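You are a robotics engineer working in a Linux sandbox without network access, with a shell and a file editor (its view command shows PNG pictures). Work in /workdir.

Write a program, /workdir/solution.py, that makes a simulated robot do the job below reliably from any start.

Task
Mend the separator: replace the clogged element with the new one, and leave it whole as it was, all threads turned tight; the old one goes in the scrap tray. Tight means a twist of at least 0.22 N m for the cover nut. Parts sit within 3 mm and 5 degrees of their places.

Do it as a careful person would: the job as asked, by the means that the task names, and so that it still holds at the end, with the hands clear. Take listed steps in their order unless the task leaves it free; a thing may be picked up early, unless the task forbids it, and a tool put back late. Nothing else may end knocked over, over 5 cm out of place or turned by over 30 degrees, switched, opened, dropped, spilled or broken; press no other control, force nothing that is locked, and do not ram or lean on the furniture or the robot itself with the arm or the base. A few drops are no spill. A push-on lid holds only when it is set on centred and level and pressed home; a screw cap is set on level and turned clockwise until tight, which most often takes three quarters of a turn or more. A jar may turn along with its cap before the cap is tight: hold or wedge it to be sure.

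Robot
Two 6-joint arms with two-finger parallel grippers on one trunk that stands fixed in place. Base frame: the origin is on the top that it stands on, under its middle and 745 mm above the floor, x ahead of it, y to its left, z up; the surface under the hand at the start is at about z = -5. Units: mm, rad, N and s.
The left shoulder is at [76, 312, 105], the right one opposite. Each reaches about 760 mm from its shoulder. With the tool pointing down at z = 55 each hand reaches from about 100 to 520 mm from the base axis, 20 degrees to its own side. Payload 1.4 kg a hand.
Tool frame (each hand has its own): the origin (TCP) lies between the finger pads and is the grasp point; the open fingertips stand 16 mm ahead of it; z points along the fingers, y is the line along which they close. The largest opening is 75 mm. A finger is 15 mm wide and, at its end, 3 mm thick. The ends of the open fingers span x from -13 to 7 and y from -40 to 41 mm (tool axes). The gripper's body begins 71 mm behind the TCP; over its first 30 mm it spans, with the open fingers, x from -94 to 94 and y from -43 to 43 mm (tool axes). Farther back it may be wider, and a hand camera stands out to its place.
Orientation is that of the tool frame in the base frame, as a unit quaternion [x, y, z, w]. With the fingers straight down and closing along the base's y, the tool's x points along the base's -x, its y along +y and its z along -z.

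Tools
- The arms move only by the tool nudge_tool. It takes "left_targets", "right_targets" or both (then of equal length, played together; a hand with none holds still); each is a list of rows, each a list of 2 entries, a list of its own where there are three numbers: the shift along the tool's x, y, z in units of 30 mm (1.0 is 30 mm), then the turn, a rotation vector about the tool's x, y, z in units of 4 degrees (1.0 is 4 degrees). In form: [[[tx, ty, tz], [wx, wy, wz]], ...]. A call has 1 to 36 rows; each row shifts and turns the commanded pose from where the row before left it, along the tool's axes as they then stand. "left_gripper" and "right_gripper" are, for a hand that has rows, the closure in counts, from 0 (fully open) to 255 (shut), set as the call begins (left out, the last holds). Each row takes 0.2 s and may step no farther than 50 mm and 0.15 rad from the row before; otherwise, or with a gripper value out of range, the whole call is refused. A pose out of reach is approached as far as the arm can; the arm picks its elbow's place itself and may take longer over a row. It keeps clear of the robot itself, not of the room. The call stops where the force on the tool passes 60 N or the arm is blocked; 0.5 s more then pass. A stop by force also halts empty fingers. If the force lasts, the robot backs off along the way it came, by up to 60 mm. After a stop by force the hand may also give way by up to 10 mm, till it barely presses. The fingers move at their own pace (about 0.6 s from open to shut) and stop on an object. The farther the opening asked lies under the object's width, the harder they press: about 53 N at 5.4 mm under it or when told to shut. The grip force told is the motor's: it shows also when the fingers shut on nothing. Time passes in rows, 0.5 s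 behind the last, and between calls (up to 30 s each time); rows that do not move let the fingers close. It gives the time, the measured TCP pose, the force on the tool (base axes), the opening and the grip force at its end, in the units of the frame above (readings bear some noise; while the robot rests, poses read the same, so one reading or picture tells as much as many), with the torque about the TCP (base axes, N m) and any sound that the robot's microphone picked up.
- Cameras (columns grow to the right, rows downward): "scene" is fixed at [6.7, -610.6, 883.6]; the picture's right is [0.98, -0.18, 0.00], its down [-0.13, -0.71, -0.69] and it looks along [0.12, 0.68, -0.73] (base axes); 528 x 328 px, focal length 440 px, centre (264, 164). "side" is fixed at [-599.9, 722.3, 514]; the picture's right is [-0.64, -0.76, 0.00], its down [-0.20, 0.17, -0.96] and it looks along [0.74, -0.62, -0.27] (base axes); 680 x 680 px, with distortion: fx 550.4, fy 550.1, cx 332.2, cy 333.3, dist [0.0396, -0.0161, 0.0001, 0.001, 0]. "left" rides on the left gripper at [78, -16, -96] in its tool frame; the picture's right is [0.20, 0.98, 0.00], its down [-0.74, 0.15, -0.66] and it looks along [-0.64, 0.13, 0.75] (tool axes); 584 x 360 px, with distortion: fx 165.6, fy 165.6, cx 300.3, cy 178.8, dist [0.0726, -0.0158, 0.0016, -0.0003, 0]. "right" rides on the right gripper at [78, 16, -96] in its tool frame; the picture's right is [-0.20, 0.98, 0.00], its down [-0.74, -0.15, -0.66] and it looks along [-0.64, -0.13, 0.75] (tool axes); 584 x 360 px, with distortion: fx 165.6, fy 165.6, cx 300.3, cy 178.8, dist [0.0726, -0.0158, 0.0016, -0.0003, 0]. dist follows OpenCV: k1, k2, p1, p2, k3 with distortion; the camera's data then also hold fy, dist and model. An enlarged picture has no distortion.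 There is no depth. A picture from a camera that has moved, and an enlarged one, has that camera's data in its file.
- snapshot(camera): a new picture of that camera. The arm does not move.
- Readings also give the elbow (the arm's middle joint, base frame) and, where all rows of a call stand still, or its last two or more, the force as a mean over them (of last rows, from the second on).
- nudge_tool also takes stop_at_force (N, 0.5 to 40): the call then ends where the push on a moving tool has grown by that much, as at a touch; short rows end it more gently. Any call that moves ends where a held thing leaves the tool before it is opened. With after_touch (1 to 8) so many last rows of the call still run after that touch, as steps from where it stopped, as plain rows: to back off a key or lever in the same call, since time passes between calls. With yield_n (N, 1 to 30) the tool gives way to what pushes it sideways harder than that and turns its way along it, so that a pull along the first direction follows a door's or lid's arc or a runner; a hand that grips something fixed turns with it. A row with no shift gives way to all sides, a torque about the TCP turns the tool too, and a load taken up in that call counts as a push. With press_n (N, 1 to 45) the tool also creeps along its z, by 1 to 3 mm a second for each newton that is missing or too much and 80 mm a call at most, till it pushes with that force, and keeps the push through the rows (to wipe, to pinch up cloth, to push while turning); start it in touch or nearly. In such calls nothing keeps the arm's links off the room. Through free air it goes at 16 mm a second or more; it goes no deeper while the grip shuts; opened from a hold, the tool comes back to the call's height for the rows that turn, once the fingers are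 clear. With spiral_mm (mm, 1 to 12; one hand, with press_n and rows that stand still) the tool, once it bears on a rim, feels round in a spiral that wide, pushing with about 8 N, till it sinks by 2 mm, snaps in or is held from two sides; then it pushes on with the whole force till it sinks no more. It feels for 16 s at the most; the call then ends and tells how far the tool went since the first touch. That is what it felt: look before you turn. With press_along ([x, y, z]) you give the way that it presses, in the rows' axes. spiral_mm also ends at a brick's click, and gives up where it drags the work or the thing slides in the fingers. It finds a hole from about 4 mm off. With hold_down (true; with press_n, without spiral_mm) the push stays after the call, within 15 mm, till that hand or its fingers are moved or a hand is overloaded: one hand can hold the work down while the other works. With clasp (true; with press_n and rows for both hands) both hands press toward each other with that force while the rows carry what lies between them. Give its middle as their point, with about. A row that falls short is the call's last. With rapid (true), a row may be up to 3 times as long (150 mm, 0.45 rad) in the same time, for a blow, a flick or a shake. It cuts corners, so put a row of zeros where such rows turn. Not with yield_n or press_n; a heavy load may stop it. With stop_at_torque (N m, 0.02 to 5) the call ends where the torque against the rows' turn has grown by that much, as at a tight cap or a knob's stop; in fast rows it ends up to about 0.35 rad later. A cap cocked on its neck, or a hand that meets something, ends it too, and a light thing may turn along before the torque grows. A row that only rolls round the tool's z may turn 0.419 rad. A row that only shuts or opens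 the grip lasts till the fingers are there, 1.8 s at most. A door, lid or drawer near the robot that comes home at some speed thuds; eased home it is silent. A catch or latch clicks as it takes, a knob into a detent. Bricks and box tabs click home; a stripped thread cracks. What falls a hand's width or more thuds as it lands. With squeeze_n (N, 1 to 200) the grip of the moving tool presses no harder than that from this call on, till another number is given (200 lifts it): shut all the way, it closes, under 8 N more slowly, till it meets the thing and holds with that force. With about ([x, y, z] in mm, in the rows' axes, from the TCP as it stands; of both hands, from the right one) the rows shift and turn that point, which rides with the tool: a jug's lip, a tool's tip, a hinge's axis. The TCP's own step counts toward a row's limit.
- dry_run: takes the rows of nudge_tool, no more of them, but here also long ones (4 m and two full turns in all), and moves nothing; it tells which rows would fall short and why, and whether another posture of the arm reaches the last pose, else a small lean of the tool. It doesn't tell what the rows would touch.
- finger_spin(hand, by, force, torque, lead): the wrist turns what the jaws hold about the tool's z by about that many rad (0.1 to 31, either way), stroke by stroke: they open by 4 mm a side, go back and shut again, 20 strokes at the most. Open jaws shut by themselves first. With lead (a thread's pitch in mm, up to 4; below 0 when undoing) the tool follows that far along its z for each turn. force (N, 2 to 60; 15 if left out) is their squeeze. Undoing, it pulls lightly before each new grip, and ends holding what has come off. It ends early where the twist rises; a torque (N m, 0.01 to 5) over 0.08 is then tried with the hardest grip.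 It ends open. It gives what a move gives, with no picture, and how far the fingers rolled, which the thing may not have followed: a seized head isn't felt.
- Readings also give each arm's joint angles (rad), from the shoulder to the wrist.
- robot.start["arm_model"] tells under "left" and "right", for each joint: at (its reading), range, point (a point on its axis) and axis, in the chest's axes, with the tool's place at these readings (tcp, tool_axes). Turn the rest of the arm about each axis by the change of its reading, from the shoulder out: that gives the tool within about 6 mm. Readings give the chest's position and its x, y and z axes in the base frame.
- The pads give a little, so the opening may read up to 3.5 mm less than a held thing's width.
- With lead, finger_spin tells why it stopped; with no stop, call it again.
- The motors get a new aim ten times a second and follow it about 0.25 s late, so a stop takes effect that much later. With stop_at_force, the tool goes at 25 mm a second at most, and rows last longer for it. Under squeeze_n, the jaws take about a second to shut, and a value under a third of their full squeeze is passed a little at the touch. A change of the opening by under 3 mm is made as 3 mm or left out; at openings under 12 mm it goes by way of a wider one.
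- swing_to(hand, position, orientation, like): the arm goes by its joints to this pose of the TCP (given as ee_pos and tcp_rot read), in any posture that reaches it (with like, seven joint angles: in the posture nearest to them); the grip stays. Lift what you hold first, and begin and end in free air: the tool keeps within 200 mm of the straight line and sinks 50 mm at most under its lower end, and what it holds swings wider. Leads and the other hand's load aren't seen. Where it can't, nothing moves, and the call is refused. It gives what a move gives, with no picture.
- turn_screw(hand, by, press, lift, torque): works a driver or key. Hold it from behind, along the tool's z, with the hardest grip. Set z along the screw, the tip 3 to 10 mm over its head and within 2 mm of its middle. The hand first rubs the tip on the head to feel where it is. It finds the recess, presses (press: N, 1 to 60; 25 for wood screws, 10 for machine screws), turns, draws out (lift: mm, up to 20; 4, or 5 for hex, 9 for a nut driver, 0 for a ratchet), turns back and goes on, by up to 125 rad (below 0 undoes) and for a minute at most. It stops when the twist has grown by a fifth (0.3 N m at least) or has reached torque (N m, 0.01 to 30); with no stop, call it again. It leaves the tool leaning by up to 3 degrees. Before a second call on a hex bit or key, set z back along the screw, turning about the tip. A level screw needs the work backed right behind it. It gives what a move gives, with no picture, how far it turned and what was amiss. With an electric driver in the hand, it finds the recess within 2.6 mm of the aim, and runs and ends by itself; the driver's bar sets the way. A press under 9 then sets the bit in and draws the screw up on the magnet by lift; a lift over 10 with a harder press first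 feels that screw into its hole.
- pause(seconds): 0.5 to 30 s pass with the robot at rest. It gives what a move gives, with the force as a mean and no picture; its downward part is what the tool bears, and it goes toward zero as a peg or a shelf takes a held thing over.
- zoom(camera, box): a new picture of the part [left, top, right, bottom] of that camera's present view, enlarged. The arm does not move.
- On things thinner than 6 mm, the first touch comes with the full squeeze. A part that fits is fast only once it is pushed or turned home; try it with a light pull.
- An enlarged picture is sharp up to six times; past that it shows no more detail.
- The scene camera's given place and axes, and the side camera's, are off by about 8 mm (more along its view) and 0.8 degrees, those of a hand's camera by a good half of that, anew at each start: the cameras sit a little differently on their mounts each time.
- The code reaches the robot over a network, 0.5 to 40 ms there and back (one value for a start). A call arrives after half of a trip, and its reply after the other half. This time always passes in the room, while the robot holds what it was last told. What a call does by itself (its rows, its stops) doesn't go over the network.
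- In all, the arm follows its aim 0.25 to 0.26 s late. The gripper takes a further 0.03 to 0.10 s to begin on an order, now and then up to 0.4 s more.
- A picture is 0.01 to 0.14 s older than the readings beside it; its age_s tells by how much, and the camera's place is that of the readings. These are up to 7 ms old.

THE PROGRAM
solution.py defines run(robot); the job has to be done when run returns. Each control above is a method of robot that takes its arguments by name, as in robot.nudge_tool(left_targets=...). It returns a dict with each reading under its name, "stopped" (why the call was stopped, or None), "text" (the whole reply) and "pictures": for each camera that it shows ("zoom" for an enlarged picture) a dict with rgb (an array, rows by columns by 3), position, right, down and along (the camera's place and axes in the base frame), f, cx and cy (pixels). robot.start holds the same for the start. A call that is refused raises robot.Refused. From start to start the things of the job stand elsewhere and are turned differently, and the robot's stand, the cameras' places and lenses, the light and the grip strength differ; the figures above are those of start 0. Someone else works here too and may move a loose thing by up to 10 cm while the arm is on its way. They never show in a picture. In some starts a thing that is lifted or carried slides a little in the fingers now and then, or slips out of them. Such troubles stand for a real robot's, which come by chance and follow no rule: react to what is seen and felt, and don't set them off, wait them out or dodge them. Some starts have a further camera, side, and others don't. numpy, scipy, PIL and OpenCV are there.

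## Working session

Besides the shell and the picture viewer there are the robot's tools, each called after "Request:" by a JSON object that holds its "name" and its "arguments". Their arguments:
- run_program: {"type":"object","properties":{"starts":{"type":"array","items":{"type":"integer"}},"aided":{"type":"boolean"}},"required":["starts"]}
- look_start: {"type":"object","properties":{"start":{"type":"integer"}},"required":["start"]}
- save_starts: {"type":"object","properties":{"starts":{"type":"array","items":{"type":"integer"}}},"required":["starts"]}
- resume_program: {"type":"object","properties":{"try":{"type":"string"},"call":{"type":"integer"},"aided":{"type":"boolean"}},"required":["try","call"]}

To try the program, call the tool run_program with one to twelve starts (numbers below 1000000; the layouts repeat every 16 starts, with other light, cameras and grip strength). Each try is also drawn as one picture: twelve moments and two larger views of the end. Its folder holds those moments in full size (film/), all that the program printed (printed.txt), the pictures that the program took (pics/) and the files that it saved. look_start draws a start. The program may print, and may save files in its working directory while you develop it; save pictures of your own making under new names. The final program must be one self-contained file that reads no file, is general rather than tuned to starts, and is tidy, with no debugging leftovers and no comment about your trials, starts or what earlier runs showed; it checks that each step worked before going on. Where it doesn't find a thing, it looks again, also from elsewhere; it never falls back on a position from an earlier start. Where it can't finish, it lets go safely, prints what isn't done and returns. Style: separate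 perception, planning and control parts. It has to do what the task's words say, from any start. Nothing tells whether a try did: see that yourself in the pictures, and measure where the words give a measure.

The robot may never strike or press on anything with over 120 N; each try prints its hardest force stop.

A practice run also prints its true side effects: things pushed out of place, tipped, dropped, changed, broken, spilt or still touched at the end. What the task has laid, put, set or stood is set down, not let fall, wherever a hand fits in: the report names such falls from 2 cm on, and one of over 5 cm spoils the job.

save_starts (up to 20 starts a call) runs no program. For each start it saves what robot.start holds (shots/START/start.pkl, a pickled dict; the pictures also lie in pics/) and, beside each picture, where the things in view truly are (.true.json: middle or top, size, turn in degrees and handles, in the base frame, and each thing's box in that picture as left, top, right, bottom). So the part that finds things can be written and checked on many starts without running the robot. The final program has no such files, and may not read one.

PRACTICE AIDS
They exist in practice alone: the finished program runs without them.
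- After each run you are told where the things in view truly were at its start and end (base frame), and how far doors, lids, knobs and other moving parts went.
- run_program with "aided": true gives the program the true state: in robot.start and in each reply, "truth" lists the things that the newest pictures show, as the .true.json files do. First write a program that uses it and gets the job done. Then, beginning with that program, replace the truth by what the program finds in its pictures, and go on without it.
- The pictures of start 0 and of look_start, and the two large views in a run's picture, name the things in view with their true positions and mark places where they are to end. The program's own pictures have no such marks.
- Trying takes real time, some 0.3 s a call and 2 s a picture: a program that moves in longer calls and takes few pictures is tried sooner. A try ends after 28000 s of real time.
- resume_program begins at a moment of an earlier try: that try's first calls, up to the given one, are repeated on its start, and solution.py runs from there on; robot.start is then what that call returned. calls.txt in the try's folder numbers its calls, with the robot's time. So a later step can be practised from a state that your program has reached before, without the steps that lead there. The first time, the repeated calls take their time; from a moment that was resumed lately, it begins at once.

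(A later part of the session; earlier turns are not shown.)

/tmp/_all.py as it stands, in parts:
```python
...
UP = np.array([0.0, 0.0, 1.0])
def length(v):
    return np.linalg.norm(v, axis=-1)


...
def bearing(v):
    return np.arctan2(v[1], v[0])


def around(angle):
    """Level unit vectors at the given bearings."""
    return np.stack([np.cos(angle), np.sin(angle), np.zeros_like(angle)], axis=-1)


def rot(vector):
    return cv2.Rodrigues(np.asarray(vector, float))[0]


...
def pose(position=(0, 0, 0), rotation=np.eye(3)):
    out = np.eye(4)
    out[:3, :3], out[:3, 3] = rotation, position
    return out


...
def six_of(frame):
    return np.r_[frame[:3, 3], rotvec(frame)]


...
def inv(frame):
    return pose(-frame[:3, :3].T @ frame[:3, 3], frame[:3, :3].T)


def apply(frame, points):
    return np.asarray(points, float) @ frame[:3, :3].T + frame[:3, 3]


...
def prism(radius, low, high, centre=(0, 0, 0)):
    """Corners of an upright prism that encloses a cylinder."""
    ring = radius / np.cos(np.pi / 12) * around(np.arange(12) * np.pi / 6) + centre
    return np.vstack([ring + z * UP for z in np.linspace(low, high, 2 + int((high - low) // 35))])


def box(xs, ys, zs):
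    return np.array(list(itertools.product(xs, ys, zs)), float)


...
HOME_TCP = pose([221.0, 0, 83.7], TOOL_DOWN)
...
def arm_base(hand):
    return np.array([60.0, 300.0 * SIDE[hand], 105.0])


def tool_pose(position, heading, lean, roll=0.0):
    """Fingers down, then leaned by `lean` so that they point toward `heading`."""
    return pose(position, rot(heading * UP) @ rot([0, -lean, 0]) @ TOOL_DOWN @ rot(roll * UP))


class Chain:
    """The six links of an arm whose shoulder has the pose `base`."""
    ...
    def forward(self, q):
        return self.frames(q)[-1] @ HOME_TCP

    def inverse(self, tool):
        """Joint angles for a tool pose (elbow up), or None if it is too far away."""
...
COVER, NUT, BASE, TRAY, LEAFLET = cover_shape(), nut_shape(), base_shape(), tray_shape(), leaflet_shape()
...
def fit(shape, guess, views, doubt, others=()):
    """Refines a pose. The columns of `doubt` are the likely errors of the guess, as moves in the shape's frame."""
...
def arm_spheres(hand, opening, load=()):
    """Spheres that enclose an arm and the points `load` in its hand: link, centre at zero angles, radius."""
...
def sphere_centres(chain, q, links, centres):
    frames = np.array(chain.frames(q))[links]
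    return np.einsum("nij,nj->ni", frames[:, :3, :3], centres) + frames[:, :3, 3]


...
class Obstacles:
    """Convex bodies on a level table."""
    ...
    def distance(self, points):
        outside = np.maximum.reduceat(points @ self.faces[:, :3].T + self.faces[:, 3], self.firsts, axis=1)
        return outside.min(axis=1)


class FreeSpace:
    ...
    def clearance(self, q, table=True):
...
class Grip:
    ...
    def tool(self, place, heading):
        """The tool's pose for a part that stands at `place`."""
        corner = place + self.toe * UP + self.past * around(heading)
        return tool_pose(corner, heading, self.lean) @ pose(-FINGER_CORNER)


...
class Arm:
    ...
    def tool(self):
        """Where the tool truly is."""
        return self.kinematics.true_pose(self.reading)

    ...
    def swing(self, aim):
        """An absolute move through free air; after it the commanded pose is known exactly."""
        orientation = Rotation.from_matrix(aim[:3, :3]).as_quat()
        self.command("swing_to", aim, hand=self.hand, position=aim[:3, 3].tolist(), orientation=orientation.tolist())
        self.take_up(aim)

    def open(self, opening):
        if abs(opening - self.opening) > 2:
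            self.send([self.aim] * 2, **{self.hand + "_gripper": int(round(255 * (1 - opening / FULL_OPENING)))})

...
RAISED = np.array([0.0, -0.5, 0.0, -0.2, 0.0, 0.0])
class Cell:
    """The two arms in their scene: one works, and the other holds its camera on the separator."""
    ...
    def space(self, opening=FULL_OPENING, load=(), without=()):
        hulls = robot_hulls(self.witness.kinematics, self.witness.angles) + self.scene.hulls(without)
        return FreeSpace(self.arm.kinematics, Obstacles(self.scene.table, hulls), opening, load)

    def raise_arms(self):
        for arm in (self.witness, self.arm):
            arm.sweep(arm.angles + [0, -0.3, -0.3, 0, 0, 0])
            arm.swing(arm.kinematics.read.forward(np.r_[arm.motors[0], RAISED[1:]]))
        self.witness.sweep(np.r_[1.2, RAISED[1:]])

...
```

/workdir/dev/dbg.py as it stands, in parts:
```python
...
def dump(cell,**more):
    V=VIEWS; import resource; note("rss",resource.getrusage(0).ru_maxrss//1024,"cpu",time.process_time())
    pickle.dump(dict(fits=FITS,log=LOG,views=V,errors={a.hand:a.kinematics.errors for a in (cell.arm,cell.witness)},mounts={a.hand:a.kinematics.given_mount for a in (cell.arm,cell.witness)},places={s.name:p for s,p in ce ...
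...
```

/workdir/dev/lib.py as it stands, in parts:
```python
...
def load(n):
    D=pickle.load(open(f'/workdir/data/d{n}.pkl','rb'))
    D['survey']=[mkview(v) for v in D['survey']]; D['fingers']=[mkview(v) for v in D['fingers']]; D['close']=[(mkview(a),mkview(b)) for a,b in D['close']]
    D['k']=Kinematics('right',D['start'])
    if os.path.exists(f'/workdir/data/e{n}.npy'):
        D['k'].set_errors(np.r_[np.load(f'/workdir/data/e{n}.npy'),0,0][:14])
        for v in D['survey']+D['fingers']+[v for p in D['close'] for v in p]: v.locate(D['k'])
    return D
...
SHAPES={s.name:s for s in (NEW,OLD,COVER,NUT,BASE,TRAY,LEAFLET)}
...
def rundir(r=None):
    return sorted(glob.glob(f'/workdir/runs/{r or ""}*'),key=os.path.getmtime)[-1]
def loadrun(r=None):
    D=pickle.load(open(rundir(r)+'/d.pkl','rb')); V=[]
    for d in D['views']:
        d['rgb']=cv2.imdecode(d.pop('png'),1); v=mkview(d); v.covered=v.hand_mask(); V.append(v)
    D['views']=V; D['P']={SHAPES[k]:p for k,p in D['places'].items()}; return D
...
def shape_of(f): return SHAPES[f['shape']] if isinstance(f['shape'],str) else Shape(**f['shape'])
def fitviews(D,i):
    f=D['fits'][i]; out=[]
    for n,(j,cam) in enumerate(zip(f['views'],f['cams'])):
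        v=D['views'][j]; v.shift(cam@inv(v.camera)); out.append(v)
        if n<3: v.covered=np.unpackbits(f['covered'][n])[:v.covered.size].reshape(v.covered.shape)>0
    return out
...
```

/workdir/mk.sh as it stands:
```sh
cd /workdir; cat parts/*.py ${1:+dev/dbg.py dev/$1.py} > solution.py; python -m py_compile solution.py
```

```bash
cd /workdir/dev; cat > t25.py <<'E'
from lib import *
for run in ('017_start9','018_start12'):
  D=loadrun(run); B=D['P'][BASE]
  for i,f in enumerate(D['fits']):
    if len(f['views'])==2 and abs(f['doubt'][3:5]).max()>0:
        V=fitviews(D,i); o=[(SHAPES[a],p) for a,p in f['others']]; sh=shape_of(f)
        two=fit(sh,f['guess'],V,f['doubt'],o).place; h=bearing(V[0].tool[:3,2]); Rh=rot(h*UP)
        one=fit(sh,f['guess'],V[:1],f['doubt'],o).place
        reg=(V[0].camera-D['fits'][i-2]['cams'][0])[:3,3]
        print(i,sh.name[:8],round((two-B)[2,3]),'hand-only err',((one-two)[:3,3]@Rh).round(1),np.degrees((one-two)[:3,2]@Rh)[:2].round(1),'reg',(reg@Rh).round(1))
  print([(round(l['r']['clock']),(l['tool']-l['target'])[:3,3].round(0).tolist()) for l in D['log'] if l['hand']=='right' and 'travel' in l['who'] and not l['payload']])
E
python t25.py
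```

```text
77 cover nu 192 hand-only err [-1.2  0.   0.4] [ 0.1 -0.3] reg [-0.7 -0.3  0.9]
88 filter c 193 hand-only err [ 2.4 -1.2 -0.4] [-0.5  0.3] reg [ 0. -0. -0.]
99 clogged  192 hand-only err [-0.6 -0.4 -0.5] [2.2 1. ] reg [ 0.8  0.5 -0.5]
107 new elem 194 hand-only err [ 1.1 -0.2 -1. ] [0.7 0.1] reg [ 0.8  1.  -0.2]
110 new elem 177 hand-only err [ 1.3  0.2 -0.7] [-0.1 -0.6] reg [ 0.2  0.6 -0.2]
113 new elem 178 hand-only err [ 1.3  0.5 -0.4] [ 0. -1.] reg [0.3 0.8 0. ]
116 new elem 176 hand-only err [ 1.7  0.5 -0.5] [-0.7 -1. ] reg [0.3 0.9 0. ]
119 new elem 173 hand-only err [6.1 0.1 2.3] [-6.8 -0.1] reg [0.4 0.8 0.2]
122 new elem 43 hand-only err [ 1.2 -0.2  0.2] [-0.6  0.3] reg [ 0.2  0.8 -0.3]
131 filter c 192 hand-only err [ 1.9 -1.   0.3] [-0.2  0.2] reg [0. 0. 0.]
134 filter c 133 hand-only err [-1.5  0.8  0.1] [0.  0.1] reg [-1.4  0.9  0.4]
137 filter c 82 hand-only err [ 0.4  0.  -0.1] [ 0.3 -0.1] reg [ 0.5  0.3 -1.1]
140 filter c 43 hand-only err [0.2 0.  0.2] [ 0.2 -0.1] reg [-0.2 -0.  -0.7]
149 cover nu 188 hand-only err [-0.7 -0.   0.2] [-0.1  0. ] reg [ 0.3 -0.2 -0.1]
152 cover nu 178 hand-only err [-0.7 -0.   0.2] [-0.1 -0. ] reg [0.3 0.9 0.1]
155 cover nu 177 hand-only err [-0.6  0.   0.1] [0.1 0.1] reg [ 0.4  1.2 -0.4]
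158 cover nu 165 hand-only err [-0.6  0.   0.1] [0.1 0.1] reg [ 0.7 -0.1  0.2]
[(114, [-5.0, -23.0, -10.0]), (119, [-1.0, 0.0, 0.0]), (123, [1.0, 1.0, 1.0]), (128, [1.0, 0.0, 1.0]), (136, [-0.0, -1.0, 0.0]), (138, [-1.0, -1.0, 1.0]), (140, [-1.0, -0.0, 2.0]), (147, [-1.0, 1.0, -1.0]), (152, [0.0, 0.0, 1.0]), (165, [-2.0, -2.0, -0.0]), (181, [-0.0, 0.0, 0.0]), (447, [3.0, 1.0, 2.0]), (450, [1.0, -1.0, 2.0]), (451, [1.0, -1.0, 2.0]), (492, [3.0, 1.0, 4.0]), (493, [3.0, -1.0, 2.0]), (535, [2.0, -2.0, 3.0]), (536, [-0.0, -0.0, 4.0]), (538, [2.0, -0.0, 2.0]), (539, [2.0, -1.0, 2.0]), (599, [1.0, -1.0, 5.0]), (600, [1.0, -1.0, 3.0]), (655, [1.0, -1.0, 6.0]), (660, [2.0, -0.0, 6.0])]
38 cover nu 194 hand-only err [-0.6 -0.   0.1] [ 0.3 -0.1] reg [1.7 0.8 0.9]
49 filter c 191 hand-only err [-0.5 -0.2 -1.6] [2.8 0.1] reg [-0. -0.  0.]
60 clogged  196 hand-only err [ 1.5 -0.2 -0.4] [-1.1 -0.2] reg [0.2 0.8 1.1]
68 new elem 213 hand-only err [-0.6 -0.1 -1. ] [2.8 0. ] reg [0.1 0.8 0.1]
[(117, [-2.0, -25.0, -7.0]), (122, [-1.0, 1.0, 2.0]), (128, [0.0, 1.0, 0.0]), (130, [2.0, 1.0, 0.0]), (134, [1.0, 1.0, 1.0]), (140, [-0.0, -0.0, -1.0]), (146, [-0.0, 1.0, 0.0]), (149, [-1.0, -0.0, 0.0]), (163, [-1.0, 0.0, 1.0]), (178, [-0.0, -0.0, -0.0]), (358, [0.0, 3.0, 1.0]), (362, [1.0, 1.0, 1.0]), (403, [-0.0, 3.0, 1.0]), (405, [-0.0, 1.0, -1.0]), (407, [-1.0, 2.0, 3.0]), (452, [1.0, 4.0, 8.0]), (454, [3.0, 5.0, 7.0]), (456, [2.0, 2.0, 7.0])]
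```

```bash
cd /workdir
cat > dev/e9.py <<'E'
def run(robot):
    c=Cell(robot); a=c.arm; c.raise_arms(); sp=c.space(); rng=np.random.default_rng(0); out=[]
    a.swing(a.kinematics.read.forward(np.r_[0.8,RAISED[1:]]))
    while len(out)<500:
        if len(out)%2: p=np.r_[rng.uniform(-100,150),rng.uniform(-170,60),rng.uniform(15,250)]
        else: p=arm_base('right')*[1,1,0]+rng.uniform(90,220)*around(rng.uniform(-.8,1.6))+rng.uniform(15,280)*UP
        T=tool_pose(p,bearing(p-arm_base('right'))+rng.uniform(-1.8,1.8),rng.uniform(0,1.1)); q=a.kinematics.read.inverse(T); r=sp.clearance(q,table=False)
        if not -15<r<45: continue
        m=six_of(inv(a.aim)@T); rep=robot.dry_run(right_targets=[[(m[:3]/30).tolist(),(np.degrees(m[3:])/4).tolist()]]); out.append((T,q,r,rep))
    pickle.dump(out,open('dry.pkl','wb'))
E
sh mk.sh e9
```

```text
(no output)
```

Request:
{"name": "run_program", "arguments": {"starts": [12], "aided": true}}

```text
start 12: the program ran to its end; ended at 20 s after 506 calls; force stops 0; side effects: none; picture: runs/019_start12/film.png
truly, at the start (base frame, mm): new element middle [-1.0, -112.0, 37.0], turned 100.0 degrees; filter cover middle [196.0, 76.0, 95.0], turned -98.0 degrees; cover nut middle [196.0, 76.0, 166.0], turned -120.0 degrees; clogged element middle [196.0, 76.0, 80.0], turned -98.0 degrees; scrap top [194.0, -166.0, 0.0], turned -98.0 degrees; leaflet middle [468.0, 61.0, 128.0], turned -107.0 degrees; scrap tray middle [194.0, -166.0, 13.0], turned -98.0 degrees; click torque wrench handle middle [746.0, -413.0, 291.0], turned to -0.0 degrees (shut 0.0, open 8.0); torque wrench head middle [779.0, -168.0, 291.0], turned to 0.0 degrees (shut -1.0, open 4.0)
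truly, at the end (base frame, mm): new element middle [-1.0, -112.0, 37.0], turned 100.0 degrees; filter cover middle [196.0, 76.0, 95.0], turned -98.0 degrees; cover nut middle [196.0, 76.0, 166.0], turned -120.0 degrees; clogged element middle [196.0, 76.0, 80.0], turned -98.0 degrees; scrap top [194.0, -166.0, 0.0], turned -98.0 degrees; scrap tray middle [194.0, -166.0, 13.0], turned -98.0 degrees; leaflet middle [468.0, 61.0, 128.0], turned -107.0 degrees
truly, parts that move: click torque wrench handle turns from 0 (shut) to 8 (open) degrees: -0 at the start, -0 to -0 on the way, -0 at the end; torque wrench head turns from -1 (shut) to 4 (open) degrees: 0 at the start, 0 to 0 on the way, 0 at the end
```

```bash
cd /workdir/dev; cat > t26.py <<'E'
from lib import *
import re,collections
O=pickle.load(open(rundir('019')+'/dry.pkl','rb'))
print({k:v for k,v in O[0][3].items() if k!='truth'})
for t,n in collections.Counter(re.sub(r'-?[\d.]+','#',o[3]['text']) for o in O).most_common(12): print(n,t[:400])
E
python t26.py
```

```text
{'stopped': None, 'text': 'every row is in reach', 'every row is in reach': '', 'pictures': {}}
347 every row is in reach
95 right hand would fall short: row # (row #: the arm would meet the robot's body; short by # mm and # rad; no clear posture reaches the last pose from here; it does with the tool turned by [#, #, #] rad about the base axes)
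32 right hand would fall short: row # (row #: the arm would meet the robot's body; short by # mm and # rad; another posture of the arm reaches the last pose)
22 right hand would fall short: row # (row #: the arm would meet the robot's body; short by # mm and # rad; no clear posture reaches the last pose from here)
3 right hand would fall short: row # (row #: joint # at its end (# is at the shoulder); short by # mm and # rad; another posture of the arm reaches the last pose)
1 right hand would fall short: row # (row #: joint # at its end (# is at the shoulder); short by # mm and # rad; no clear posture reaches the last pose from here; it does with the tool turned by [#, #, #] rad about the base axes)
```

```bash
cd /workdir/dev; cat > t26.py <<'E'
from lib import *
O=pickle.load(open(rundir('019')+'/dry.pkl','rb'))
links,cen,rad=arm_spheres('right',75); R=Chain(pose(arm_base('right'))); tl=apply(inv(HOME_TCP),cen)
H=[prism(56,-20,50),prism(44,50,105),np.vstack([prism(22,95,96),prism(22,0,1,(-190,0,570))]),box((20,100),(-405,-195),(-20,16))]; OB=[Obstacles(0,[h]) for h in H]
rows=[]
for T,q,r,rep in O:
    P=sphere_centres(R,q,links,cen); d=[o.distance(P)-rad for o in OB]
    for own in (P[links==1],np.array([arm_base('right'),arm_base('right')-55*UP])): d.append(np.where(links==5,length(P[:,None]-own).min(1)-50-rad,999))
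    d=np.array(d); k,s=np.unravel_index(d.argmin(),d.shape); bad='no clear' in rep['text']
    rows.append((k,d.min(),bad,s,P[s],'another' in rep['text']))
for k in range(6):
    rs=sorted([r for r in rows if r[0]==k],key=lambda r:r[1]); print(k,' '.join('%d%s'%(r[1],'X' if r[2] else 'a' if r[5] else '') for r in rs))
    for r in rs:
        if r[2] and r[1]>12: print('    ',round(r[1]),links[r[3]],tl[r[3]].round(),r[4].round())
E
python t26.py
```

```text
0 -13X -12X -11X -7a -3 -3a 4a 11 13 18 18 20 25 28 30 37 39 39
1 -14 -14X -13 -13 -12 -12X -11a -11X -11 -10 -10X -10X -10 -9X -9 -8 -7 -7X -6 -5 -3 -3 -2 -2 -1 -1 -1 0 0 1 1 1 2X 3 3 3 4 4 5 6 6 6 7 7 7 8 9 9 10 13a 14X 14 14 16 16 18 19 19 19 20 20 21 21 23 23 24 24 24 25 26 26 26 26 29 30 30 31 32 34 34 34 34 34 35 36 37 37 38 38 38 39 39 40 42 42 43 44 44 52
     15 5 [-84.  50. -50.] [ 38. -66. 103.]
2 -14X -14X -14X -14X -13X -13a -13X -13X -13X -11X -9X -9X -8a -8X -7X -7X -6X -6 -6X -5X -5X -4a -3X -3X -3 -2 -2 -2 -2a -1 0 0 0 0 1 1 1 2 3 4 4 5a 5 6 7 7 8 8 9 10 10 10 11 11 12 12a 12 13 13 13 13 13 13 13 14a 15 15 17 18 20 21 22 22 24 26a 27 29 30 31 31 31 33 34 35 35 38 38 38 38 40 41 42 42 43 44
3 -13X -10X -4X -4a -2X -1X 0X 0X 1a 2X 2X 3a 7X 7X 8X 8X 8X 9a 12 13 15X 15a 15a 16 18a 19a 19 20 20 21X 21a 25 26 26a 27 27 27 27 27a 28 28a 28 34 35 36 37 37 37 38 43
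     15 5 [ 2. 40. 11.] [  73. -191.   37.]
     22 5 [ 2. 40. 11.] [  26. -200.   44.]
4 -10 -9 -7 -6X -4 -3 -2 0 0 1 1 1 2 4 4 4 4 4 5 5 5 5 6 6 7 8 8 9 9 10 10 10 12 13 14 14 15 15 16 16 17 17 18 18 21 23 24 24 25 25 25 26 27 27 29 30 30 31 31 31 31 33 33 34 35 35 35 35 36 36 37 37 37 37 39 39 39 41 41 41 42 42 42 43 43 44 44 44 44 44
5 -14X -14X -14X -13X -13X -13X -13X -12X -10X -10X -9X -9X -9X -9X -7X -7X -7X -7X -6X -6X -6X -6X -6X -5X -5X -5X -5X -4X -4X -4X -3X -3X -3X -2X -2 -2X -2X -1X -1X -1X 0X 0X 0X 0 0 1X 1X 1X 1X 2a 2X 2X 4X 4X 4 5X 5X 5X 6X 6X 6X 7X 7X 7a 8a 8a 8X 8X 9X 9a 10 10 10X 11X 11 11X 11 11 11X 11X 12X 13 14 14X 15 16a 16 17 18 19a 19 19a 19 19 20 20 21 21 21 21 21 21 22 22 22a 22 22 23 24 24 24 25 25X 27 27 27 27 27 27 29 29 30 30 31 32 33 33 33 34 34 34 35 35 36 36 37 37 38 38 39 39 39 40 41a 42 43 44 44
     12 5 [ -4.  48. -47.] [ 133. -298.   72.]
     15 5 [ -4. -48. -47.] [  84. -226.   94.]
     26 5 [ -4. -48. -47.] [ 146. -292.   79.]
```

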